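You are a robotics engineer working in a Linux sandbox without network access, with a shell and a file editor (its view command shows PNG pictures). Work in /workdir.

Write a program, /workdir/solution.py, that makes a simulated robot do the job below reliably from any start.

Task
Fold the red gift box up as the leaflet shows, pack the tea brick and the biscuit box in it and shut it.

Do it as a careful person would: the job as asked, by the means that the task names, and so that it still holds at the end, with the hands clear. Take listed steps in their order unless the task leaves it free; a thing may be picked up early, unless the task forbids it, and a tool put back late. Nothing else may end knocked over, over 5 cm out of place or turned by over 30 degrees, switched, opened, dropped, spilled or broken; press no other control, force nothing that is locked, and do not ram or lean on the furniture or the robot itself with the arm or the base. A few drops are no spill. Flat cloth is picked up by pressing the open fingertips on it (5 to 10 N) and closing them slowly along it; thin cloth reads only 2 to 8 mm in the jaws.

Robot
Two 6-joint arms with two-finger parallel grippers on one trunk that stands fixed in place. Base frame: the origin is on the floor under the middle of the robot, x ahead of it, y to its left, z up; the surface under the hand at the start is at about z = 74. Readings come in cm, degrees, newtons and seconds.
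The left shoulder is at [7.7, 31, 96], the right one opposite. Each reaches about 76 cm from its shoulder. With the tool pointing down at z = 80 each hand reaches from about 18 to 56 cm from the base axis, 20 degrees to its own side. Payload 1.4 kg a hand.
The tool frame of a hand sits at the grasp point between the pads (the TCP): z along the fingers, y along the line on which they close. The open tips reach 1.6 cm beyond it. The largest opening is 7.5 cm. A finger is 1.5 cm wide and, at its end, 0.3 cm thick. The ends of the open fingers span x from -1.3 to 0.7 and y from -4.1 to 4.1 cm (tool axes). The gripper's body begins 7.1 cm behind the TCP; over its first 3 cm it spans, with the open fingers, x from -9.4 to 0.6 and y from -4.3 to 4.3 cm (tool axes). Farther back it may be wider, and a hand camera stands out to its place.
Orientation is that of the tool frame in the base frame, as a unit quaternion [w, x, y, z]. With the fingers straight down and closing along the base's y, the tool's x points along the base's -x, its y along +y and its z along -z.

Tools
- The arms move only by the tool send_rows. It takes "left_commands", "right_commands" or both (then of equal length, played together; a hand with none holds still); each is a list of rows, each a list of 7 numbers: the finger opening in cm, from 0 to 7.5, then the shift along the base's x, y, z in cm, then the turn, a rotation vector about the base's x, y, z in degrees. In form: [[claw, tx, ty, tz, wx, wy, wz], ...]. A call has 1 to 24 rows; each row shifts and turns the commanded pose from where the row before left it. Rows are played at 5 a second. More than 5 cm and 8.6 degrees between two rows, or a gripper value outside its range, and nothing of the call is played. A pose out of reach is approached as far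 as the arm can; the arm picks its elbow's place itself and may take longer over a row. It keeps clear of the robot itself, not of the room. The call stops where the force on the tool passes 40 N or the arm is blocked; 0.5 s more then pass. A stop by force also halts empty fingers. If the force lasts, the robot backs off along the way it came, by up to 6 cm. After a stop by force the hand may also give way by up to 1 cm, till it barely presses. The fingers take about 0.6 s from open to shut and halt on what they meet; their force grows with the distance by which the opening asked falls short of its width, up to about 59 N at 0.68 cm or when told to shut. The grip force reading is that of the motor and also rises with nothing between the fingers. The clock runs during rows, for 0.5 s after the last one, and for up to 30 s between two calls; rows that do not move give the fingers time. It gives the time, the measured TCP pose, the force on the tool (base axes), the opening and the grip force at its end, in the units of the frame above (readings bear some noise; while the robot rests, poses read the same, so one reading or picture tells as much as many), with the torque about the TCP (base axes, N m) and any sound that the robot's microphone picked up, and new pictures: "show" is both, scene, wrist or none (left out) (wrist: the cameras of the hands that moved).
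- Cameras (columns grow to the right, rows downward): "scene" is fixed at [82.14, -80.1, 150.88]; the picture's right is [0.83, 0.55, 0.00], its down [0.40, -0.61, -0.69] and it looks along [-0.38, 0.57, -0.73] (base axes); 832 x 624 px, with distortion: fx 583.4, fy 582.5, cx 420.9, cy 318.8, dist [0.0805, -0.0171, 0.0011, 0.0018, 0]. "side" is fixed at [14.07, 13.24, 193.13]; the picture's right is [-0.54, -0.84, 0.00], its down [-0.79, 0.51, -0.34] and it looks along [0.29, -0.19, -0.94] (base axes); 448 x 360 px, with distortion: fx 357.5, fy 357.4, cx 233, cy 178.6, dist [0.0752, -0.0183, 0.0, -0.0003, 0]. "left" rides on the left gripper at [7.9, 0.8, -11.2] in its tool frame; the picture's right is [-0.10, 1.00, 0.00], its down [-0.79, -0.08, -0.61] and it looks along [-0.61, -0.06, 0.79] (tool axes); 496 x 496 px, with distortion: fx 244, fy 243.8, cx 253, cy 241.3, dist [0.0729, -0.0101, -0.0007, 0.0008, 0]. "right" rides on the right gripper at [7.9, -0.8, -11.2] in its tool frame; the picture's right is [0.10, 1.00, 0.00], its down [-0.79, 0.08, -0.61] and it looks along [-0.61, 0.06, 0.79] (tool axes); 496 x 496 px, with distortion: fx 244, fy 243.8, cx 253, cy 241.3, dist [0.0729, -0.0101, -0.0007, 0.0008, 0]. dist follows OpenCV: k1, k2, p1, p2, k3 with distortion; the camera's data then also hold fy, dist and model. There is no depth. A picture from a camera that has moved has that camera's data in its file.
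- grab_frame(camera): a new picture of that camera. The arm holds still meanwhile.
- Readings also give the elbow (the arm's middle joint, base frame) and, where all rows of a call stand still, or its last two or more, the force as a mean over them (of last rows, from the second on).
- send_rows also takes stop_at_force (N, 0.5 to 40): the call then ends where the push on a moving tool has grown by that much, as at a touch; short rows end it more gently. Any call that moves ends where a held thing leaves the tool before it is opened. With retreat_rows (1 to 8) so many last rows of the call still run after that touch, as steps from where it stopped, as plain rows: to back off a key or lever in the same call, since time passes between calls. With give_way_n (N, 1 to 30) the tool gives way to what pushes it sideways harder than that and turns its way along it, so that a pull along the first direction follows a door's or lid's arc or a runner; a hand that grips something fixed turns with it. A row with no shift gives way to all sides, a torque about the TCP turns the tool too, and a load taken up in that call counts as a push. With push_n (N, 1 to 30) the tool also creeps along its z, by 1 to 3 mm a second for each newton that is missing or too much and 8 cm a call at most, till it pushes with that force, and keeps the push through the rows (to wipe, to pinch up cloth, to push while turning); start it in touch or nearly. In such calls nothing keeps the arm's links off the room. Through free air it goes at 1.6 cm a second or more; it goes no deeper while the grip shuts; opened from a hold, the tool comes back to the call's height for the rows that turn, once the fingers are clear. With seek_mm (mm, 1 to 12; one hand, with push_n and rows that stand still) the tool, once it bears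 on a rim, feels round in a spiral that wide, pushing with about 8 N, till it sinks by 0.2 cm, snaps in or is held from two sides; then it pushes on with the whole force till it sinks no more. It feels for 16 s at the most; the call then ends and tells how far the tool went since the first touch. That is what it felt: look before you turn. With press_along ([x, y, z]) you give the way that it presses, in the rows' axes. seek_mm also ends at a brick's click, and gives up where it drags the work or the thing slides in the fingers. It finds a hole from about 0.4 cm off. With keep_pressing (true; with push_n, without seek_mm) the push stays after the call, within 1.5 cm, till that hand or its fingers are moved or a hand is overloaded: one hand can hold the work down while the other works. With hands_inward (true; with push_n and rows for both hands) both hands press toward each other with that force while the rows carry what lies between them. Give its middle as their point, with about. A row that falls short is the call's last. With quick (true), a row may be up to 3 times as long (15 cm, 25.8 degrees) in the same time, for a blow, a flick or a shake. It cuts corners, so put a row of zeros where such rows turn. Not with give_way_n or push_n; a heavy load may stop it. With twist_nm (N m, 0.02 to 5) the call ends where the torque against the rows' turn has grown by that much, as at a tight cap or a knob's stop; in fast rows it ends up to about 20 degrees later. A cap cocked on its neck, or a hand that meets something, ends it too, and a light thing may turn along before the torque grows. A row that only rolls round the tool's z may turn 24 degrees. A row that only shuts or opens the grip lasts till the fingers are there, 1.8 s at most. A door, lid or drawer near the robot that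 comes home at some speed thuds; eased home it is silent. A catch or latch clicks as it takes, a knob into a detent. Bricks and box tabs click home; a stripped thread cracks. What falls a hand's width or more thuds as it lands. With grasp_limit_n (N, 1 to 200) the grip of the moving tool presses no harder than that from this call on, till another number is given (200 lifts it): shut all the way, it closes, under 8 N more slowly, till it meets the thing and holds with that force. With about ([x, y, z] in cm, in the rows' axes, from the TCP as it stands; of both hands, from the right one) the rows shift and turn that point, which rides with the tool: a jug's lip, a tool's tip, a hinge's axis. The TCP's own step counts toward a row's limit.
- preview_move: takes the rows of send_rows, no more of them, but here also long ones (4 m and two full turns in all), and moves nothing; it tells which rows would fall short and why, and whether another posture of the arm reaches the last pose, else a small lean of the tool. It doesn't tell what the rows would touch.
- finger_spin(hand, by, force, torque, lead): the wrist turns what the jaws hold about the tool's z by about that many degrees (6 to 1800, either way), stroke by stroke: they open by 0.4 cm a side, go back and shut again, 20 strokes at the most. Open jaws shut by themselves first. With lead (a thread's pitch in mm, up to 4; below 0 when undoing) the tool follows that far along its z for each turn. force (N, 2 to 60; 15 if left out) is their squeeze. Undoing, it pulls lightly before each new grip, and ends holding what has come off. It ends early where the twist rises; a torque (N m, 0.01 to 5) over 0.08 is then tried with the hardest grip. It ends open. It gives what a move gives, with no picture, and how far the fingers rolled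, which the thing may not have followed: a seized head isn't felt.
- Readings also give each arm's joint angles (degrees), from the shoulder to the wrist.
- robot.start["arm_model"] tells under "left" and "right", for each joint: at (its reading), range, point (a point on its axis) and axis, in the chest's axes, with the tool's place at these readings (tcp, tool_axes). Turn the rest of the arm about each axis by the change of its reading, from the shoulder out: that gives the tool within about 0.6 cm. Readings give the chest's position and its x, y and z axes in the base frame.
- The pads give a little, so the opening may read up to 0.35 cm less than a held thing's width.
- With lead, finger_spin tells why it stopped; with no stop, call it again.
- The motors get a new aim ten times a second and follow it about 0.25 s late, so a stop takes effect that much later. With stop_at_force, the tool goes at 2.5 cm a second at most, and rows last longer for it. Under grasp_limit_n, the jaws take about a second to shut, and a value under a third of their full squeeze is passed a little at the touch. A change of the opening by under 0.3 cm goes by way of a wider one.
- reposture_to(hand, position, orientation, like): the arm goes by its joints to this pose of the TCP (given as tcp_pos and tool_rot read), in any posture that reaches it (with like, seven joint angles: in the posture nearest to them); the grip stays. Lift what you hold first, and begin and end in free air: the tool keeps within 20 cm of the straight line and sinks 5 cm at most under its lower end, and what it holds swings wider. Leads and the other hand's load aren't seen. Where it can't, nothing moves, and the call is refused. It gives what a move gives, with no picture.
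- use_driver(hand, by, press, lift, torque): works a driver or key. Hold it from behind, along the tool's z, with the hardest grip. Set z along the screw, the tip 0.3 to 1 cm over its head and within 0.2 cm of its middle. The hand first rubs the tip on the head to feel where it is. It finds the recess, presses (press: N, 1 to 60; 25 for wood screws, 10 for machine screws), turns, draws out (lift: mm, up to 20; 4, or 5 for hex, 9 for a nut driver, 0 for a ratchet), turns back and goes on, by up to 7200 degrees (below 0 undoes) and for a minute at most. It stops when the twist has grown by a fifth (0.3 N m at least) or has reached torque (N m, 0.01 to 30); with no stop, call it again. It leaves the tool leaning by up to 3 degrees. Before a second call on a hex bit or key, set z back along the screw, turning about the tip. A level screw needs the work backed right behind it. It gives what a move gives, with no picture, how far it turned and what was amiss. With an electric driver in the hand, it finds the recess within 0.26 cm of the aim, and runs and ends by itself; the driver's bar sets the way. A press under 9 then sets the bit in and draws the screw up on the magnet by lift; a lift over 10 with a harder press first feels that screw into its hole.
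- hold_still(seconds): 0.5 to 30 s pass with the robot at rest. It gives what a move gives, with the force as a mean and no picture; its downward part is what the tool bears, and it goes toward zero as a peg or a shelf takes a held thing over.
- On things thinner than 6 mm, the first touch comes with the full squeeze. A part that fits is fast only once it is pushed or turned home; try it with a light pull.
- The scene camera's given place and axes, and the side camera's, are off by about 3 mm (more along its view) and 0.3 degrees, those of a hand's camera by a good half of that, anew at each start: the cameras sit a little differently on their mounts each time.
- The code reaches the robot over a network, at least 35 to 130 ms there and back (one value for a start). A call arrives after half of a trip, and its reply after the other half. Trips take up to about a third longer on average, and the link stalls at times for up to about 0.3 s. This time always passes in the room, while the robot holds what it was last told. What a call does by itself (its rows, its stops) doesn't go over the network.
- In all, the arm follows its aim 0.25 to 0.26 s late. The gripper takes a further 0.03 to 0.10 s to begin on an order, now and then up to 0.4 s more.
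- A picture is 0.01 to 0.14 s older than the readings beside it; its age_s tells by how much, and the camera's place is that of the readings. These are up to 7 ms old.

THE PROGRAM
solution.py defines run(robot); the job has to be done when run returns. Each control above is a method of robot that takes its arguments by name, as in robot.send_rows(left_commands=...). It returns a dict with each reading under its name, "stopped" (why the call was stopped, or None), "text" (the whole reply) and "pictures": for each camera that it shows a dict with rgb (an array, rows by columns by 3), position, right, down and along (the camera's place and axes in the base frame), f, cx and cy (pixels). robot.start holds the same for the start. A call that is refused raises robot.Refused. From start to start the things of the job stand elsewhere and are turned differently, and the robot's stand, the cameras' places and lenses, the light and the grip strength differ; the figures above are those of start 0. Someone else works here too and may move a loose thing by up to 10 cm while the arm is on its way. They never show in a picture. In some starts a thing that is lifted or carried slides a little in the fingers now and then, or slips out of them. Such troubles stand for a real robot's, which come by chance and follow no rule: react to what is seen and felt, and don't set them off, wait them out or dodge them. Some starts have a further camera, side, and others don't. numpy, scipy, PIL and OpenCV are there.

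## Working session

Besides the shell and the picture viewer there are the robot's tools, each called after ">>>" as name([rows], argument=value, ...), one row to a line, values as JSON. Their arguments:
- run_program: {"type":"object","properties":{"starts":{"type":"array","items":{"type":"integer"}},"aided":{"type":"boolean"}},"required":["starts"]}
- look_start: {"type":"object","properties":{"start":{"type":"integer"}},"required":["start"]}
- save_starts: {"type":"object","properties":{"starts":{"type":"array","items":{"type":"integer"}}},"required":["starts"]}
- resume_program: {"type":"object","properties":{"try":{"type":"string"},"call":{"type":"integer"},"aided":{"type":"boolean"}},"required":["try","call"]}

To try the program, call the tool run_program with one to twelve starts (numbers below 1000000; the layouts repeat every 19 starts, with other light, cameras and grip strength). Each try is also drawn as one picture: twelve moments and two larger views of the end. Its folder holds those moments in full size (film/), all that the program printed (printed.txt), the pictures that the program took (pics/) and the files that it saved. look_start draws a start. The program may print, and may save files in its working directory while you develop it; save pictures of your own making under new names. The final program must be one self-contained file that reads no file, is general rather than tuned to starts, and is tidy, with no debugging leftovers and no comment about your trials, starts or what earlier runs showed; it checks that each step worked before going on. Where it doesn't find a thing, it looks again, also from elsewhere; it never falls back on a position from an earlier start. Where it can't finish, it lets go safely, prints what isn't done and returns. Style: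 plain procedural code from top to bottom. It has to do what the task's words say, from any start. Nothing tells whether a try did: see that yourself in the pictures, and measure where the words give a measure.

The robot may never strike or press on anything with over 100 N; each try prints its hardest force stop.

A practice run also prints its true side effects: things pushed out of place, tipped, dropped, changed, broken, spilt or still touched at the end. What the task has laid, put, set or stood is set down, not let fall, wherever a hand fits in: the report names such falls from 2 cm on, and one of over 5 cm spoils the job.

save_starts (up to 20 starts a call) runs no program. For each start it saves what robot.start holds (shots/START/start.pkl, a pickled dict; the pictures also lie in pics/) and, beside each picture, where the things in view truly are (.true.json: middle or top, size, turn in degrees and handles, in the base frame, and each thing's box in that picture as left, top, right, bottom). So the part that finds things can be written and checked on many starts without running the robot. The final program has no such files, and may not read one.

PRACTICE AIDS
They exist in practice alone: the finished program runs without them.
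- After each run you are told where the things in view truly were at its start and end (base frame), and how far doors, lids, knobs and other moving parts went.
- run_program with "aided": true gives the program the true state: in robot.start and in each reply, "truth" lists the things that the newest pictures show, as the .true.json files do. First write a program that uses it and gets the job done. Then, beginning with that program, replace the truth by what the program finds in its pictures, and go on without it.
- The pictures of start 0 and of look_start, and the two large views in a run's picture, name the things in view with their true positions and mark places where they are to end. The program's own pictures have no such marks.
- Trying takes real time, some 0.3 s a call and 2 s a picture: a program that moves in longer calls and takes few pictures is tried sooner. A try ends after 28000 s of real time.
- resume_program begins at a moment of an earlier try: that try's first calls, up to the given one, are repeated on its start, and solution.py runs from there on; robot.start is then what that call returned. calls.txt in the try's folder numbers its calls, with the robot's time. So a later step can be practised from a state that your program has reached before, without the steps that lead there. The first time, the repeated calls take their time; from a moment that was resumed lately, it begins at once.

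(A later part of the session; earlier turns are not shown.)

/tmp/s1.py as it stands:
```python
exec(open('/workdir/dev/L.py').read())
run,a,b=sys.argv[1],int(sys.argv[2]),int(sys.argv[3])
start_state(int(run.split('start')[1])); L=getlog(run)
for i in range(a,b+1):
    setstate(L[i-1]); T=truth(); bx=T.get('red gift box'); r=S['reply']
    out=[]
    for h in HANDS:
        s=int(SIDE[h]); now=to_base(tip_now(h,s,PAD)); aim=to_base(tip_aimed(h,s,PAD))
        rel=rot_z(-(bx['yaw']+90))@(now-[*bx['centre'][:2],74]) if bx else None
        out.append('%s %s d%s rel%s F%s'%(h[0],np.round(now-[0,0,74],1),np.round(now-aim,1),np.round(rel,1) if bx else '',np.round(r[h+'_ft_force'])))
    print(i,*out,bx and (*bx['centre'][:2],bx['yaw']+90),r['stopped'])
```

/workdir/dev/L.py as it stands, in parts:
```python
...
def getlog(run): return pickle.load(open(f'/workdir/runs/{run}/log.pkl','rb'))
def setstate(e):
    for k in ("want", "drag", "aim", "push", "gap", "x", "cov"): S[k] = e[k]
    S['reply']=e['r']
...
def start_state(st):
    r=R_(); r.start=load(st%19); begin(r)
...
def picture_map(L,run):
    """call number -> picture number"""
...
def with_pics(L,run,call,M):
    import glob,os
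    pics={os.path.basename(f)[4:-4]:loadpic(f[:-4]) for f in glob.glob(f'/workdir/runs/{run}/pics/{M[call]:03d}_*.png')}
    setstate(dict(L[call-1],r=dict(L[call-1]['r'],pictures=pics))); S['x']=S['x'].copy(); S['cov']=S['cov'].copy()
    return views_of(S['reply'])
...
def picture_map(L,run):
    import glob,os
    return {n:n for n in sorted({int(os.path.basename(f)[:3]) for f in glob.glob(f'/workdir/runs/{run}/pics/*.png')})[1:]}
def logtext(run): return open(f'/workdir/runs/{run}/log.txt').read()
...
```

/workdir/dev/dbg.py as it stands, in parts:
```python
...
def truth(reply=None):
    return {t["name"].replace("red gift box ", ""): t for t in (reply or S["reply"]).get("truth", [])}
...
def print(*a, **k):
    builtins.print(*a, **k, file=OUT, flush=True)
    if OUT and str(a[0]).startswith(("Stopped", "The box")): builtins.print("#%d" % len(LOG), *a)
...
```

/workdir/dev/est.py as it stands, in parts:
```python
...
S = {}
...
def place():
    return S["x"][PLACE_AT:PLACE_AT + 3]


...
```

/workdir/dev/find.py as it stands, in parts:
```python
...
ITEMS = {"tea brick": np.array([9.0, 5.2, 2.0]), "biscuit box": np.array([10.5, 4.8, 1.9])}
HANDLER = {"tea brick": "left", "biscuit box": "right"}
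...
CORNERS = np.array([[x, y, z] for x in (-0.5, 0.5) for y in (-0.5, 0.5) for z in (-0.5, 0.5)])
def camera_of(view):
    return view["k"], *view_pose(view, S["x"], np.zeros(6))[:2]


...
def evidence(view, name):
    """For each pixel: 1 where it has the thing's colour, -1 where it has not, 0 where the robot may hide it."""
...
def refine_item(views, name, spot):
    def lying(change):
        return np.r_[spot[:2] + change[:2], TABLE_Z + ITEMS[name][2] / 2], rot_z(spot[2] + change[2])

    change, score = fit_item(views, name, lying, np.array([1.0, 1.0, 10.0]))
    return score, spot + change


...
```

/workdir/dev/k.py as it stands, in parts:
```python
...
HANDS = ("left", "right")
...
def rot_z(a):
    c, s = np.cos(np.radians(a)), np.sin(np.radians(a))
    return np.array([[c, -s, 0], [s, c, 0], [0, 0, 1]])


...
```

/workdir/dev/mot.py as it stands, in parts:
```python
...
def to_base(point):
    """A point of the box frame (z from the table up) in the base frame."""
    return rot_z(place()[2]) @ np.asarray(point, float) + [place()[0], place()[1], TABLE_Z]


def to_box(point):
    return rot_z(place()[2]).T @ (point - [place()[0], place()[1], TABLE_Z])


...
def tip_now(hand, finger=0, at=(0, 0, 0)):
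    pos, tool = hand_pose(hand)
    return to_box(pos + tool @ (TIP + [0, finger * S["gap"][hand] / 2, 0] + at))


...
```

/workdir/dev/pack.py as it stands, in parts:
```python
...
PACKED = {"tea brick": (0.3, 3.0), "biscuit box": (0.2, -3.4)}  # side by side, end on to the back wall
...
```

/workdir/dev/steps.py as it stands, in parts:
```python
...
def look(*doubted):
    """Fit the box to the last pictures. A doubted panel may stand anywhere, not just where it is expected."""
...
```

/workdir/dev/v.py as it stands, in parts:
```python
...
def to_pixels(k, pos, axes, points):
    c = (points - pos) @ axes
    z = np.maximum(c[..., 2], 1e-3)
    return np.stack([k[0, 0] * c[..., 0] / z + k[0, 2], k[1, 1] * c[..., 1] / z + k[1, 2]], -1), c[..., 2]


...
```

```bash
cd /workdir && python3 /tmp/s1.py 065_start67 34 62 | cut -c1-200; python3 - <<'E'
exec(open('/workdir/dev/L.py').read())
start_state(62); L=getlog('065_start62')
for i in range(258,282):
    setstate(L[i-1]); T=truth(); b=T.get('red gift box'); t=T.get('tea brick')
    print(i,np.round(tip_now('left'),1),np.round(tip_now('right'),1),b and (b['centre'][:2],b['yaw']+90),t and t['centre'],np.round(S['reply']['left_ft_force']),S['reply'].get('heard',''))
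E
```

```text
34 l [31.  17.9  4.9] d[-0.3  0.1 -0.1] rel[ 8.1 15.9  4.9] F[0. 0. 2.] r [ 45.3 -11.2   5. ] d[ 0.1  0.1 -0.1] rel[  8.2 -16.5   5. ] F[-0. -0.  1.] (30.7, 0.0, 26.0) None
35 l [30.9 17.9  0.9] d[-0.3  0.1 -0.1] rel[ 8.  16.   0.9] F[-0.  1.  1.] r [ 45.1 -11.4   1. ] d[-0.1 -0.  -0. ] rel[  7.9 -16.5   1. ] F[-1. -0.  0.] (30.7, 0.0, 26.0) None
36 l [30.3 18.2 -0.3] d[-0.9  0.4 -0.3] rel[ 7.7 16.5 -0.3] F[-2.  0.  6.] r [ 44.8 -11.6  -0.1] d[-0.4 -0.3 -0.1] rel[  7.5 -16.6  -0.1] F[1. 0. 6.] (30.7, 0.0, 26.0) None
37 l [33.  15.5  0.3] d[ 1.3 -1.2  0.3] rel[ 8.6 13.7  0.3] F[-1.  1.  2.] r [ 44.6 -11.3  -0.1] d[-0.3 -0.8 -0.1] rel[  7.7 -15.4  -0.1] F[ 2. -7.  8.] (31.1, -0.6, 25.0) None
38 l [36.1 18.6  0.2] d[ 2.  -1.4  0.2] rel[13.1  9.7  0.2] F[-2.  1.  1.] r [41.7 -6.2 -0. ] d[-1.2  2.3 -0. ] rel[  7.7 -15.2  -0. ] F[ 3. -0.  2.] (28.3, 4.3, 25.0) None
39 l [33.6 22.3  0.4] d[ 0.2 -0.2  0.1] rel[12.4 14.1  0.4] F[ 2. -0. -1.] r [ 42.9 -10.5   0.1] d[-0.6  0.2 -0.2] rel[  7.  -19.6   0.1] F[ 4.  2. -1.] (28.3, 4.3, 25.0) None
40 l [33.5 22.4  8.5] d[ 0.1 -0.1  0.2] rel[12.3 14.2  8.5] F[ 0.  0. -1.] r [ 43.4 -10.4   8.2] d[-0.1  0.2 -0.1] rel[  7.5 -19.7   8.2] F[-0.  0. -2.] (28.3, 4.3, 25.0) None
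41 l [28.9 22.3  5.1] d[-0.   0.1  0.1] rel[ 8.1 16.   5.1] F[2. 0. 0.] r [43.  -7.1  5.2] d[0.2 0.3 0.2] rel[  8.5 -16.5   5.2] F[-1. -1.  1.] (28.3, 4.3, 25.0) None
42 l [28.6 22.2  0.9] d[-0.2  0.1 -0.1] rel[ 7.8 16.1  0.9] F[-0.  0.  2.] r [42.6 -7.2  1. ] d[-0.1 -0.   0. ] rel[  8.1 -16.4   1. ] F[-3. -1.  0.] (28.3, 4.3, 25.0) None
43 l [27.8 22.4 -0.3] d[-1.   0.4 -0.3] rel[ 7.3 16.6 -0.3] F[-1.  2.  6.] r [42.1 -7.4 -0.1] d[-0.5 -0.3 -0.1] rel[  7.6 -16.5  -0.1] F[-1. -2.  6.] (28.3, 4.3, 25.0) None
44 l [30.3 19.9  0.1] d[ 1.  -1.1  0.1] rel[ 8.5 13.6  0.1] F[-1.  2.  1.] r [41.9 -7.  -0.2] d[-0.2 -0.9 -0.2] rel[  7.6 -15.7  -0.2] F[ 1. -8.  7.] (28.4, 4.0, 25.0) None
45 l [35.6 22.6  0.1] d[ 1.8 -1.6  0.1] rel[15.   9.4  0.1] F[-3. -1.  1.] r [38.6 -3.  -0. ] d[-0.5  2.1 -0. ] rel[  7.3 -15.2  -0. ] F[5. 0. 3.] (25.7, 7.9, 24.0) None
46 l [33.  26.5  0.3] d[-0.3 -0.3  0. ] rel[14.2 13.8  0.3] F[ 1. -1. -2.] r [39.4 -7.1  0. ] d[ 0.1  0.3 -0.3] rel[  6.4 -19.5   0. ] F[ 3.  2. -1.] (25.7, 8.1, 24.0) None
47 l [33.5 26.4  8.5] d[ 0.1 -0.4  0.2] rel[14.5 13.6  8.5] F[ 1. -1. -1.] r [39.3 -7.2  8.2] d[-0.1  0.2 -0.1] rel[  6.2 -19.5   8.2] F[ 0.  0. -1.] (25.7, 8.1, 24.0) None
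48 l [38.1 31.9 24.3] d[ 0.  -0.1  0.2] rel[21.  16.7 24.3] F[ 0. -1. -1.] r [ 38.  -31.9  24.2] d[-0.   0.1  0.1] rel[ -5.  -41.6  24.2] F[1. 0. 1.] (25.7, 8.1, 24.0) None
49 l [26.8 25.9  5.1] d[ 0.  -0.   0.1] rel[ 8.3 15.8  5.1] F[ 1.  1. -0.] r [40.1 -3.8  5.1] d[0.  0.  0.1] rel[  8.3 -16.8   5.1] F[-1. -2.  0.] (25.7, 8.1, 24.0) None
50 l [26.4 25.9  0.9] d[-0.4  0.  -0.1] rel[ 7.9 16.   0.9] F[0. 0. 3.] r [39.8 -3.9  0.8] d[-0.1 -0.2 -0.2] rel[  8.  -16.7   0.8] F[-3. -2.  2.] (25.7, 8.1, 24.0) None
51 l [26. 26.  0.] d[-0.8  0.1  0. ] rel[ 7.5 16.2  0. ] F[-0. -0.  1.] r [39.5 -4.2 -0.1] d[-0.4 -0.5 -0.1] rel[  7.6 -16.9  -0.1] F[-1.  0.  6.] (25.7, 8.1, 24.0) None
52 l [28.2 23.6  0.5] d[ 0.9 -1.2  0.5] rel[ 8.5 13.1  0.5] F[-1.  2.  1.] r [39.4 -3.9 -0.1] d[-0.  -1.2 -0.1] rel[  7.6 -16.5  -0.1] F[ 1. -8.  8.] (25.7, 8.1, 24.0) None
53 l [34.4 23.8  0.6] d[ 2.  -2.   0.6] rel[14.5  9.3  0.6] F[-3. -1.  1.] r [35.8 -1.9 -0. ] d[ 0.2  1.9 -0. ] rel[  6.6 -15.2  -0. ] F[ 5. -0.  2.] (24.2, 9.9, 21.0) None
54 l [32.1 28.   1.1] d[-0.  -0.4  0.5] rel[13.9 14.4  1.1] F[ 1.  1. -1.] r [35.8 -5.8  0.1] d[ 0.1  0.3 -0.2] rel[  5.8 -18.6   0.1] F[ 1.  2. -0.] (24.0, 9.7, 20.0) None
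55 l [32.5 28.1  9.2] d[ 0.3 -0.4  0.6] rel[14.3 14.4  9.2] F[-0. -0. -2.] r [35.6 -6.1  8.3] d[-0.1  0.1 -0. ] rel[  5.5 -18.8   8.3] F[-0.  0. -1.] (24.0, 9.7, 20.0) None
56 l [38.3 31.8 24.8] d[ 0.3 -0.1  0.6] rel[21.  15.9 24.8] F[-0.  0. -2.] r [ 38.2 -31.9  24.3] d[0.1 0.1 0.2] rel[ -0.9 -43.9  24.3] F[-0.  1. -2.] (24.0, 9.7, 20.0) None
57 l [26.4 27.4  5.5] d[ 0.2 -0.1  0.5] rel[ 8.3 15.8  5.5] F[ 2.  1. -0.] r [37.5 -3.3  5. ] d[ 0. -0. -0.] rel[  8.2 -16.8   5. ] F[-1. -2. -0.] (24.0, 9.7, 20.0) None
58 l [26.1 27.3  1.5] d[-0.1 -0.   0.5] rel[ 8.  15.8  1.5] F[0. 1. 1.] r [37.3 -3.3  0.9] d[-0.  -0.2 -0.1] rel[  8.  -16.7   0.9] F[-0.  0.  2.] (24.0, 9.7, 20.0) None
59 l [25.8 27.3  0.7] d[-0.4  0.   0.7] rel[ 7.7 15.9  0.7] F[0. 0. 0.] r [36.9 -3.6 -0.1] d[-0.4 -0.6 -0.1] rel[  7.6 -16.9  -0.1] F[-1. -2.  5.] (24.0, 9.7, 20.0) None
60 l [27.9 24.8  1. ] d[ 1.2 -1.3  1. ] rel[ 9.2 11.3  1. ] F[-1.  0.  1.] r [35.7 -0.6 -0.1] d[-1.2  1.3 -0.1] rel[  7.4 -15.3  -0.1] F[ 0. -2.  2.] (23.3, 11.0, 21.0) None
61 l [26.2 28.   2.1] d[ 0.4 -0.5  1.2] rel[ 8.8 14.8  2.1] F[ 1. -1. -2.] r [37.4 -3.9  0.4] d[-0.2  0.2  0.1] rel[  7.9 -19.    0.4] F[ 2.  1. -2.] (23.3, 11.0, 21.0) None
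62 l [26.4 28.1 10.2] d[ 0.7 -0.3  1.3] rel[ 9.  14.9 10.2] F[ 2.  0. -1.] r [37.8 -3.8  8.7] d[0.1 0.4 0.5] rel[  8.2 -19.    8.7] F[ 0.  0. -1.] (23.3, 11.0, 21.0) None
258 [0.1 3.1 9.6] [ -3.9 -21.3  16.6] ([37.9, 10.2], -2.0) [38.3, 13.3, 83.7] [-2.  2. -2.] 
259 [-0.3 24.6  2.2] [ -3.9 -21.3  16.5] ([37.9, 10.2], -2.0) [38.7, 34.6, 76.4] [-2. -1. -1.] 
260 [ 5.8 37.   2. ] [ -3.9 -21.3  16.5] ([37.9, 10.2], -2.0) [45.4, 46.7, 76.2] [-3. -2.  1.] 
261 [ 5.9 37.1  0.7] [ -3.9 -21.3  16.5] ([37.9, 10.2], -2.0) [45.5, 46.8, 75.0] [-0. -0.  2.] 
262 [ 5.9 37.1  0.6] [ -3.9 -21.3  16.5] ([37.9, 10.2], -2.0) [45.5, 46.8, 75.0] [ 0. -0.  0.] 
263 [ 6.1 37.3  7.8] [ -3.9 -21.3  16.5] ([37.9, 10.2], -2.0) [45.5, 46.8, 75.0] [ 1. -0. -3.] 
264 [ 6.1 37.3  7.8] [ -3.9 -21.3  16.5] ([37.9, 10.2], -2.0) [45.5, 46.8, 75.0] [ 0. -0. -2.] 
265 [ 6.  37.2  9.9] [ -3.9 -21.3  16.5] ([37.9, 10.2], -2.0) [45.5, 46.8, 75.0] [ 0.  1. -1.] 
266 [-0.7 21.3 24.5] [  1.3 -42.4  23.6] ([37.9, 10.2], -2.0) [45.5, 46.8, 75.0] [ 0.  0. -2.] 
267 [ 6.  37.9  6.7] [  1.3 -42.3  23.6] ([37.9, 10.2], -2.0) [45.5, 46.8, 75.0] [-0.  1.  1.] 
268 [ 5.7 37.1  2.4] [  1.3 -42.4  23.7] ([37.9, 10.2], -2.0) [45.5, 46.8, 75.0] [-1.  0.  1.] 
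269 [ 5.9 36.9  0.7] [  1.3 -42.4  23.7] ([37.9, 10.2], -2.0) [45.5, 46.8, 75.0] [0. 2. 1.] 
270 [ 5.9 36.9  0.7] [  1.3 -42.4  23.7] ([37.9, 10.2], -2.0) [45.5, 46.7, 75.0] [0. 0. 4.] 
271 [ 5.4 36.6  1.7] [  1.3 -42.4  23.7] ([37.9, 10.2], -2.0) [44.9, 46.4, 75.8] [-0.  0. -3.] 
272 [-3.7  8.3  9.4] [  1.3 -42.4  23.7] ([38.2, 5.9], 1.0) [34.3, 18.6, 81.6] [ 0.  1. -1.] 
273 [0.  3.2 9.4] [  1.3 -42.4  23.7] ([40.0, 0.7], -3.0) [37.8, 13.4, 81.6] [-2.  2. -1.] 
274 [-0.8  3.3  8. ] [  1.3 -42.4  23.7] ([40.0, 0.6], -3.0) [37.0, 13.5, 80.2] [1. 0. 0.] 
275 [2.1 2.1 6.9] [  1.3 -42.4  23.7] ([40.4, -0.3], -3.0) [40.2, 12.3, 79.2] [-1.  2. 11.] 
276 [0.  3.  8.3] [  1.4 -42.4  23.7] ([40.4, -0.3], -3.0) [37.7, 13.2, 80.5] [-1. -1. -3.] 
277 [-0.1  3.1  4.3] [  1.4 -42.4  23.7] ([40.4, -0.4], -3.0) [38.0, 13.2, 76.7] [ 0. -0.  1.] 
278 [-0.2  3.2  2.6] [  1.4 -42.5  23.7] ([40.5, -0.6], -2.0) [38.0, 14.1, 75.0] [-0. -0. -0.] 
279 [-0.3  3.2  2.6] [  1.4 -42.5  23.7] ([41.0, -2.4], 2.0) [38.0, 14.1, 75.0] [ 0.  1. -1.] 
280 [-0.   3.  10.5] [  1.4 -42.5  23.7] ([41.0, -2.4], 2.0) [38.0, 14.1, 75.0] [-1. -0. -2.] 
281 [-0.   3.1  9.2] [  1.4 -42.5  23.7] ([41.0, -2.4], 2.0) [38.0, 14.1, 75.0] [-0.  0.  0.] 
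```

```bash
cd /workdir && python3 - <<'E'
exec(open('/workdir/dev/L.py').read())
run='065_start62'; start_state(62); L=getlog(run); M=picture_map(L,run)
for i in range(270,280):
    setstate(L[i-1]); T=truth(); t=T.get('tea brick'); r=S['reply']
    print(i,t,r['left_finger_gap'],r['left_grip_force'],r['time_s'])
ims=[cv2.imread(f'runs/{run}/pics/{M[c]:03d}_left.png') for c in (258,273)]
cv2.imwrite('/tmp/o.png',np.hstack(ims))
# true offsets in hand over all runs
import glob
for d in sorted(glob.glob('runs/06[35]_start*')):
    run=d.split('/')[1]; L=getlog(run); txt=logtext(run); start_state(int(run.split('start')[1]))
    for m in re.finditer(r'#(\d+) look.*\n\s+in hand (\S+) (\S+) (\S+) (\S+) (\S+)',txt):
        c=int(m.group(1)); setstate(L[c-1]); T=truth(); h=min(HANDS,key=lambda h:abs(tip_now(h)[1])); name=[n for n in ITEMS if HANDLER[n]==h][0]
        if name not in T or 'red gift box' not in T: continue
        b=T['red gift box']; rel=rot_z(-(b['yaw']+90))@(np.array(T[name]['centre'])-[*b['centre'][:2],74])
        print(run[4:],name[:3],'est',m.group(2),m.group(4),m.group(6),'true',np.round((rel-tip_now(h))[[0,2]],1),T[name].get('tilt'),end=' | ')
        if name[0]=='b': print()
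E
```

```text
270 {'name': 'tea brick', 'centre': [45.5, 46.7, 75.0], 'size': [9.0, 5.2, 2.0], 'yaw': 180.0, 'tilt': 0, 'foot_top_z': [74.0, 76.0]} 5.15 60.0 556.0
271 {'name': 'tea brick', 'centre': [44.9, 46.4, 75.8], 'size': [9.0, 5.2, 2.0], 'yaw': 180.0, 'tilt': 2, 'foot_top_z': [74.6, 76.9]} 5.15 60.4 556.8
272 {'name': 'tea brick', 'centre': [34.3, 18.6, 81.6], 'size': [9.0, 5.2, 2.0], 'yaw': 178.0, 'tilt': 38, 'foot_top_z': [78.0, 85.2]} 5.08 60.2 560.4
273 {'name': 'tea brick', 'centre': [37.8, 13.4, 81.6], 'size': [9.0, 5.2, 2.0], 'yaw': 178.0, 'tilt': 38, 'foot_top_z': [78.0, 85.2]} 5.08 59.6 562.0
274 {'name': 'tea brick', 'centre': [37.0, 13.5, 80.2], 'size': [9.0, 5.2, 2.0], 'yaw': 178.0, 'tilt': 38, 'foot_top_z': [76.6, 83.8]} 5.08 60.4 563.5
275 {'name': 'tea brick', 'centre': [40.2, 12.3, 79.2], 'size': [9.0, 5.2, 2.0], 'yaw': 177.0, 'tilt': 34, 'foot_top_z': [75.8, 82.6]} 5.08 60.2 565.1
276 {'name': 'tea brick', 'centre': [37.7, 13.2, 80.5], 'size': [9.0, 5.2, 2.0], 'yaw': 178.0, 'tilt': 40, 'foot_top_z': [76.7, 84.2]} 5.08 59.8 566.7
277 {'name': 'tea brick', 'centre': [38.0, 13.2, 76.7], 'size': [9.0, 5.2, 2.0], 'yaw': 177.0, 'tilt': 23, 'foot_top_z': [74.0, 79.4]} 5.08 59.9 568.3
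278 {'name': 'tea brick', 'centre': [38.0, 14.1, 75.0], 'size': [9.0, 5.2, 2.0], 'yaw': 178.0, 'tilt': 0, 'foot_top_z': [74.0, 76.0]} 0.01 36.3 569.5
279 {'name': 'tea brick', 'centre': [38.0, 14.1, 75.0], 'size': [9.0, 5.2, 2.0], 'yaw': 178.0, 'tilt': 0, 'foot_top_z': [74.0, 76.0]} 7.52 0.0 571.3
start48 tea est 0.7 0.1 63.4 true [0.6 0.3] 1 | start48 bis est 0.5 -0.2 81.3 true [0.2 0.1] 0 | 
start49 tea est 0.3 -0.2 70.8 true [ 0.2 -0.1] 1 | start49 bis est 1.1 0.1 83.4 true [0.8 0.5] 0 | 
start50 tea est 0.3 -0.0 69.4 true [0.3 0.2] 1 | start50 bis est 1.2 0.2 79.6 true [0.8 0.6] 1 | 
start51 tea est 0.4 -0.0 66.9 true [0.4 0.2] 1 | start51 bis est 0.7 -0.1 78.5 true [0.3 0.3] 0 | 
start52 tea est 0.4 -0.0 69.6 true [0.3 0.2] 1 | start52 bis est 0.9 -0.2 80.9 true [0.7 0.3] 1 | 
start53 tea est 0.2 -0.3 62.5 true [ 0.1 -0.1] 3 | start53 bis est 0.8 0.0 82.2 true [0.4 0.4] 1 | 
start54 tea est 0.4 -0.0 68.2 true [0.3 0.2] 1 | start54 bis est 1.1 0.2 78.0 true [0.6 0.5] 1 | 
start55 tea est 0.4 -0.1 74.8 true [0.2 0.1] 1 | start55 bis est 0.8 -0.2 86.0 true [0.4 0.2] 0 | 
start57 tea est 0.2 -0.1 70.4 true [0.1 0.1] 1 | start57 bis est 0.9 -0.1 76.3 true [0.5 0.3] 1 | 
start59 tea est -0.0 -0.4 65.7 true [-0.1 -0.2] 1 | start59 bis est 0.7 -0.3 75.9 true [0.2 0.2] 0 | 
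start60 tea est 0.3 -0.0 71.8 true [0.1 0.2] 1 | start60 tea est -1.1 -0.0 55.3 true [-1.5  0.5] 1 | start60 bis est 1.0 -0.2 73.5 true [0.7 0.1] 5 | 
start61 tea est 0.5 -0.0 68.4 true [0.4 0.2] 1 | start61 bis est 0.9 0.0 81.5 true [0.6 0.4] 0 | 
start61 bis est 0.1 -0.6 52.7 true [ 0.1 -0.5] 2 | 
start62 tea est 0.2 -0.1 63.0 true [0.2 0.1] 1 | start62 tea est 0.9 0.2 43.0 true [-2.9 -1.8] 38 | start62 tea est 0.1 -0.3 69.4 true [-2.4 -0.1] 1 | start62 bis est 0.7 -0.2 79.1 true [0.5 0.2] 1 | 
start63 tea est 0.3 0.0 71.3 true [0.2 0.3] 1 | start63 bis est 0.9 -0.0 78.6 true [0.5 0.4] 0 | 
start64 tea est 0.2 0.0 77.6 true [0.2 0.2] 1 | start64 bis est 1.0 -0.2 73.5 true [0.6 0.2] 3 | 
start65 tea est 0.5 0.1 72.0 true [0.4 0.3] 1 | start65 bis est 1.2 0.1 77.5 true [0.9 0.6] 0 | 
start66 tea est 0.5 0.0 69.2 true [0.3 0.3] 1 | start66 bis est 0.9 0.0 81.4 true [0.6 0.5] 1 | 
start68 tea est 0.3 -0.0 71.1 true [0.2 0.2] 1 | start68 bis est 1.0 -0.2 72.9 true [0.7 0.1] 5 | 
start69 tea est 0.4 -0.1 69.7 true [0.4 0. ] 1 | start69 bis est 1.0 0.0 81.8 true [0.6 0.4] 3 | 
start75 tea est 0.2 -0.1 70.1 true [0.1 0.1] 1 | start75 bis est 0.9 0.1 79.5 true [0.6 0.5] 1 | 
start76 tea est 0.5 0.2 67.1 true [0.4 0.4] 1 | start76 bis est 0.8 -0.1 79.7 true [0.4 0.3] 1 | 
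```

View /tmp/o.png

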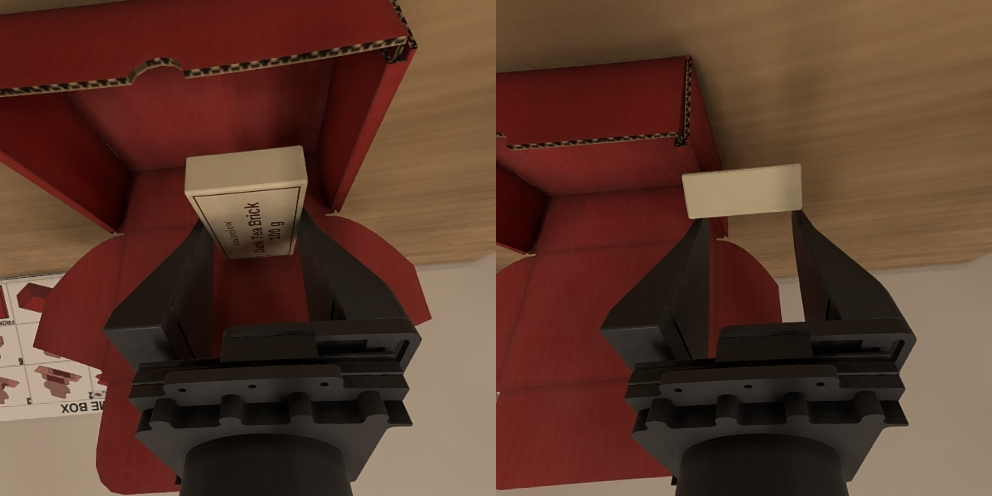

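```bash
cd /workdir && cat > /tmp/u4.py <<'E'
exec(open('/workdir/dev/L.py').read())
def through_opening(views, name):
    for view in views:
        rim = np.array([to_base((x, y, 6.6)) for x, y in CORNERS[[0, 2, 6, 4], :2] * (11.2, 17.8)])
        uv = np.clip(to_pixels(*camera_of(view), rim)[0], -2000, 2000)
        view[name] = evidence(view, name) * cv2.fillConvexPoly(np.zeros_like(view["red"]), np.round(uv).astype(np.int32), 1.0)
import glob
for d in sorted(glob.glob('runs/06[35]_start*')):
    run=d.split('/')[1]; L=getlog(run); txt=logtext(run); start_state(int(run.split('start')[1])); M=picture_map(L,run)
    for m in re.finditer(r'#(\d+) look.*\n(tea brick|biscuit box) \(array\(\[ *(\S+) *, *(\S+) *,',txt):
        c,name=int(m.group(1)),m.group(2); V=[v for v in with_pics(L,run,c,M) if v['name'] in HANDS]
        b=truth()['red gift box']; t=truth().get(name)
        if not t: continue
        rel=rot_z(-(b['yaw']+90))@(np.array(t['centre'])-[*b['centre'][:2],74])
        through_opening(V,name); out=[]
        for W in ([v for v in V if v['name']==HANDLER[name]],V):
            sc,sp=refine_item(W,name,np.r_[to_base((0.6,PACKED[name][1],0))[:2],place()[2]])
            out.append('%.2f %s'%(sc,np.round(to_box(np.r_[sp[:2],74])[:2]-rel[:2],1)))
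        print(run[4:],name[:3],np.round(rel[:2],1),*out,end=' | ' if name[0]=='t' else '\n')
E
python3 /tmp/u4.py
```

```text
start48 tea [1.2 3. ] 0.32 [ 0. -0.] 0.32 [ 0. -0.] | start48 bis [ 0.3 -3.8] 0.25 [0.7 0.1] 0.25 [0.7 0.1]
start49 tea [1. 3.] 0.32 [ 0.2 -0.3] 0.32 [ 0.2 -0.3] | start49 bis [ 0.4 -3.8] 0.25 [0.9 0. ] 0.25 [0.9 0. ]
start50 tea [0.9 3. ] 0.33 [ 0.1 -0.1] 0.33 [ 0.1 -0.1] | start50 bis [ 0.4 -3.7] 0.23 [0.8 0.1] 0.23 [0.8 0.1]
start51 tea [0.9 3.1] 0.32 [ 0.2 -0.1] 0.32 [ 0.2 -0.1] | start51 bis [ 0.3 -3.6] 0.24 [0.3 0.2] 0.24 [0.3 0.2]
start52 tea [1.2 3.1] 0.33 [ 0.2 -0. ] 0.33 [ 0.2 -0. ] | start52 bis [ 0.5 -3.6] 0.26 [0.1 0.2] 0.26 [0.1 0.2]
start53 tea [0.9 2.8] 0.32 [ 0.3 -0. ] 0.32 [ 0.3 -0. ] | start53 bis [ 0.5 -3.7] 0.24 [0.4 0.2] 0.24 [0.4 0.2]
start54 tea [1.  3.2] 0.32 [ 0.2 -0.1] 0.32 [ 0.2 -0.1] | start54 bis [ 0.3 -3.6] 0.25 [0.8 0.2] 0.25 [0.8 0.2]
start55 tea [0.8 2.7] 0.32 [ 0.1 -0.2] 0.32 [ 0.1 -0.2] | start55 bis [ 0.4 -3.7] 0.25 [0.6 0.1] 0.25 [0.6 0.1]
start57 tea [0.6 3.2] 0.32 [-0.1 -0.1] 0.32 [-0.1 -0.1] | start57 bis [ 0.5 -3.5] 0.23 [-0.3  0.2] 0.23 [-0.3  0.2]
start59 tea [0.5 3.1] 0.29 [ 0.8 -0.1] 0.29 [ 0.8 -0.1] | start59 bis [ 0.3 -3.5] 0.23 [0.6 0.1] 0.23 [0.6 0.1]
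start60 tea [-1.   3.3] 0.27 [-0.2 -0.1] 0.27 [-0.2 -0.1] | start60 bis [ 0.4 -3.7] 0.23 [0.5 0.3] 0.23 [0.5 0.3]
start61 tea [0.9 3.2] 0.33 [ 0.1 -0.1] 0.33 [ 0.1 -0.1] | start61 bis [ 0.5 -3.6] 0.27 [0.7 0.1] 0.27 [0.7 0.1]
start62 tea [-2.2 15.9] 0.15 [  2.3 -12.6] 0.15 [  2.3 -12.6] | start62 bis [ 0.3 -3.7] 0.28 [ 1.1 -0. ] 0.28 [ 1.1 -0. ]
start63 tea [0.9 3.2] 0.32 [ 0.3 -0.1] 0.32 [ 0.3 -0.1] | start63 bis [ 0.3 -3.7] 0.23 [0.9 0. ] 0.23 [0.9 0. ]
start64 tea [0.9 3. ] 0.31 [ 0.3 -0.1] 0.31 [ 0.3 -0.1] | start64 bis [ 0.4 -3.7] 0.24 [0.9 0.2] 0.24 [0.9 0.2]
start65 tea [1.2 3.2] 0.33 [ 0.  -0.1] 0.33 [ 0.  -0.1] | start65 bis [ 0.6 -4.1] 0.24 [0.8 0.2] 0.24 [0.8 0.2]
start66 tea [1.  3.1] 0.32 [ 0.2 -0.1] 0.32 [ 0.2 -0.1] | start66 bis [ 0.4 -3.8] 0.26 [0.9 0.2] 0.26 [0.9 0.2]
start68 tea [0.7 3.1] 0.31 [-0.  -0.1] 0.31 [-0.  -0.1] | start68 bis [ 0.4 -3.7] 0.23 [0.8 0.2] 0.23 [0.8 0.2]
start69 tea [0.9 3.2] 0.33 [ 0.2 -0.1] 0.33 [ 0.2 -0.1] | start69 bis [ 0.5 -3.4] 0.26 [0.2 0.2] 0.26 [0.2 0.2]
start75 tea [0.7 3. ] 0.31 [ 0.2 -0.1] 0.31 [ 0.2 -0.1] | start75 bis [ 0.4 -3.6] 0.25 [-0.1  0.1] 0.25 [-0.1  0.1]
start76 tea [1. 3.] 0.33 [ 0.3 -0. ] 0.33 [ 0.3 -0. ] | start76 bis [ 0.4 -3.7] 0.24 [0.7 0.1] 0.24 [0.7 0.1]
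```

```bash
cd /workdir; cat build.sh; wc -l dev/*.py; cat dev/pack.py; cat dev/job.py
```

```text
#!/bin/bash
cd /workdir; cat dev/k.py dev/v.py dev/est.py dev/find.py dev/mot.py dev/shape.py dev/steps.py dev/front.py dev/pack.py dev/job.py dev/dbg.py "$@" > solution.py; python3 -m py_compile solution.py
    63 dev/L.py
    20 dev/a1.py
    42 dev/a2.py
    11 dev/a3.py
    39 dev/common.py
   102 dev/dbg.py
   144 dev/dry.py
    19 dev/e.py
    18 dev/e1.py
    19 dev/e2.py
    18 dev/e3.py
    33 dev/e4.py
    21 dev/e5.py
    19 dev/e6.py
    43 dev/e7.py
    13 dev/e_190.py
    22 dev/e_cal.py
   193 dev/est.py
   126 dev/find.py
   240 dev/front.py
    99 dev/job.py
    96 dev/k.py
    24 dev/kin0.py
    29 dev/m0.py
   210 dev/mot.py
    71 dev/pack.py
     4 dev/q.py
    33 dev/shape.py
   646 dev/steps.py
   491 dev/steps_060.py
   610 dev/steps_062.py
   615 dev/steps_063.py
   165 dev/steps_old.py
    31 dev/t1.py
    26 dev/t2.py
    18 dev/t3.py
    12 dev/t4.py
   168 dev/v.py
  4553 total


# ---------------------------------------------------------------- packing
PACKED = {"tea brick": (0.3, 3.0), "biscuit box": (0.2, -3.4)}  # side by side, end on to the back wall


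def lie_in_hand(name, views):
    """How far the held item's middle lies ahead of the fingertips and above them."""
    pos, tool = hand_pose(HANDLER[name])
    level = tool @ tool_axes(0, PACK_PITCH).T

    def held(figures):
        return pos + tool @ TIP + level @ (figures[:3] + (0, 0, 0.15)), level @ rot_y(figures[3])

    figures, score = fit_item(views, name, held, np.array([1.0, 0.1, 0.07, 0.6]))
    dev("in hand", *figures, score * 100)
    return figures[:3] if score > 0.4 else np.array([0.4, 0, 0])


def lower_into_box(name):
    """Lower the held item between the walls and set it on the floor of the box."""
    hand, middle = HANDLER[name], np.array(PACKED[name])

    def over(z, gap=0.0, force=0.0):
        return way((*middle, z), (0, PACK_PITCH, 0), gap, force=(0, 0, -force))

    views = views_of(move(10, 1, "wrist", **{hand: over(10)}))
    loosen_place(0.3, 1.0)
    seen(fit_views(views))
    offset = lie_in_hand(name, views)
    middle[0] -= offset[0]
    for _ in range(3):
        move(6, 1, **{hand: over(8.6)})
        middle -= 0.7 * (tip_now(hand) - tip_aimed(hand))[:2] * (1, 0)
        move(4, **{hand: over(5.0 - offset[2])})
        trace(hand)
        if tip_now(hand)[2] < 6.0 - offset[2]:
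            break
        middle[0] += 0.5
    move(6, **{hand: over(2.3 - offset[2])})
    middle[0] = min(6.25 - ITEMS[name][0] / 2 - offset[0], 0.4) - (tip_now(hand) - tip_aimed(hand))[0]
    move(3, **{hand: over(2.1 - offset[2])})
    move(2, 1, **{hand: over(1.2 - offset[2], force=2)})
    trace(hand)
    if not holding(name) or tip_now(hand)[2] > 2.0 - offset[2]:
        raise Trouble("the %s did not reach the floor of the box" % name)
    S["load"] = None
    move(6, 1, **{hand: over(1.2 - offset[2], ITEMS[name][1] + 0.9)})
    move(10, **{hand: over(9.5, ITEMS[name][1] + 0.9)})


def pack(name):
    """Carry an item over the side wall into the box. If it does not go in, take it back."""
    hand, s = HANDLER[name], SIDE[HANDLER[name]]
    way_in = [way((x, y * s, z), (0, PACK_PITCH, 0)) for x, y, z in ((0, 25, 2.6), (-3.5, 20, 10), (-3.5, 8, 10))]
    grip, pitch = pick_up(name)
    if pitch != PACK_PITCH and not near_box(grip):
        set_aside(name, grip, pitch)
        grip, pitch = pick_up(name)
    try:
        move(12, **{hand: at_item(grip, 10, pitch, 0.0) if near_box(grip) else way_in})
        lower_into_box(name)
    except Trouble:
        if S["load"] and holding(name):
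            move(8, **{hand: [raised_to(hand, 10)] + way_in[::-1]})
            set_aside(name, spot_under(hand), PACK_PITCH)
        raise
    swing(1, "both", **{hand: aside(hand)})
    loosen_place(0.7, 2.0)
    look()
    item_at(name)


# ---------------------------------------------------------------- the job
def lift_flaps(name, grip, least, **expected):
    """Pry two opposite flaps off the table, so that a finger gets under them."""
    for _ in range(6):
        mark("pry " + name)
        bring_blank()
        try:
            pry(*grip)
        except Trouble as trouble:
            print("%s: %s" % (name, trouble))
            step_back()
        for hand in HANDS:
            for part, (angle, spread) in expected.items():
                guess(spread, **{hand + " " + part: angle})
        look()
        if min(angles()[hand + " " + name] for hand in HANDS) > least:
            return
    raise Trouble("the %s flaps do not lift" % name)


def get_ready():
    locate_blank()
    for hand in HANDS:
        calibrate(hand)
    for name in ITEMS:
        handle(park, name)
    lift_flaps("inner", (0, 16.7, 6.65, 3.3, 40, 46), 6, outer=(0, 1), top=(3, 1), inner=(11, 8))
    lift_flaps("back ear", (8.3, 9.5, 5.47, 2, 20, 34), 8, back_ear=(14, 7))


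def fold_walls_and_ears():
    for hand in HANDS:
        fold(crease_back_ear, hand, hand + " back ear", 78)
    fold(loosen_front, "left", "front", 14)
    fold(crease_front_wall, "left", "front", 74)
    for hand in HANDS:
        fold(crease_front_ear, hand, hand + " front ear", 78)
    fold(crease_back_wall, "left", "back", 38)


def roll_side_walls():
    fold(bend_side, "right", "right outer", 35)
    WATCH[:] = ['B', 'Ro', 'Rt', 'Ri']
    set_side("right", hold_back_wall, False)
    hold_side_wall("right")
    release("left")
    swing(1, "both", left=aside("left"))
    loosen_place(0.4, 1.0)
    guess(2, back=87)
    look()
    WATCH[:] = ['B', 'Lo', 'Lt', 'Li']
    set_side("left", hold_side_wall, True)
    loose("right")
    guess(3, back=85)
    step_back()


def pack_goods():
    WATCH[:] = ['F', 'B']
    for name in ITEMS:
        mark("pack " + name)
        handle(pack, name)


def shut_box():
    WATCH[:] = ['F', 'B', 'lid', 'tuck', 'Lw', 'Rw']
    for hand in HANDS:
        fold(crease_wing, hand, hand + " wing", 80)
    fold(crease_tuck, "right", "tuck", 35)
    fold(shut_lid, "left", "lid", 85)
    if not S["shut"]:
        raise Trouble("the lid does not go all the way down")


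def give_up():
    """Let go and take both hands out of the way."""
    try:
        let_go()
        move(10, **both(lambda h: raised_to(h, 16)))
    except Trouble as trouble:
        print("The hands could not be taken clear: %s" % trouble)


JOB = (("laying out the blank", get_ready), ("folding the walls and ears", fold_walls_and_ears),
       ("rolling the side walls", roll_side_walls), ("packing the goods", pack_goods), ("shutting the lid", shut_box))


def run(robot):
    begin(robot)
    for number, (_, step) in enumerate(JOB):
        try:
            step()
        except (Trouble, robot.Refused) as trouble:
            print("Stopped: %s. Not done: %s." % (trouble, ", ".join(what for what, _ in JOB[number:])))
            give_up()
            return
    print("The box is folded, packed and shut.")
```

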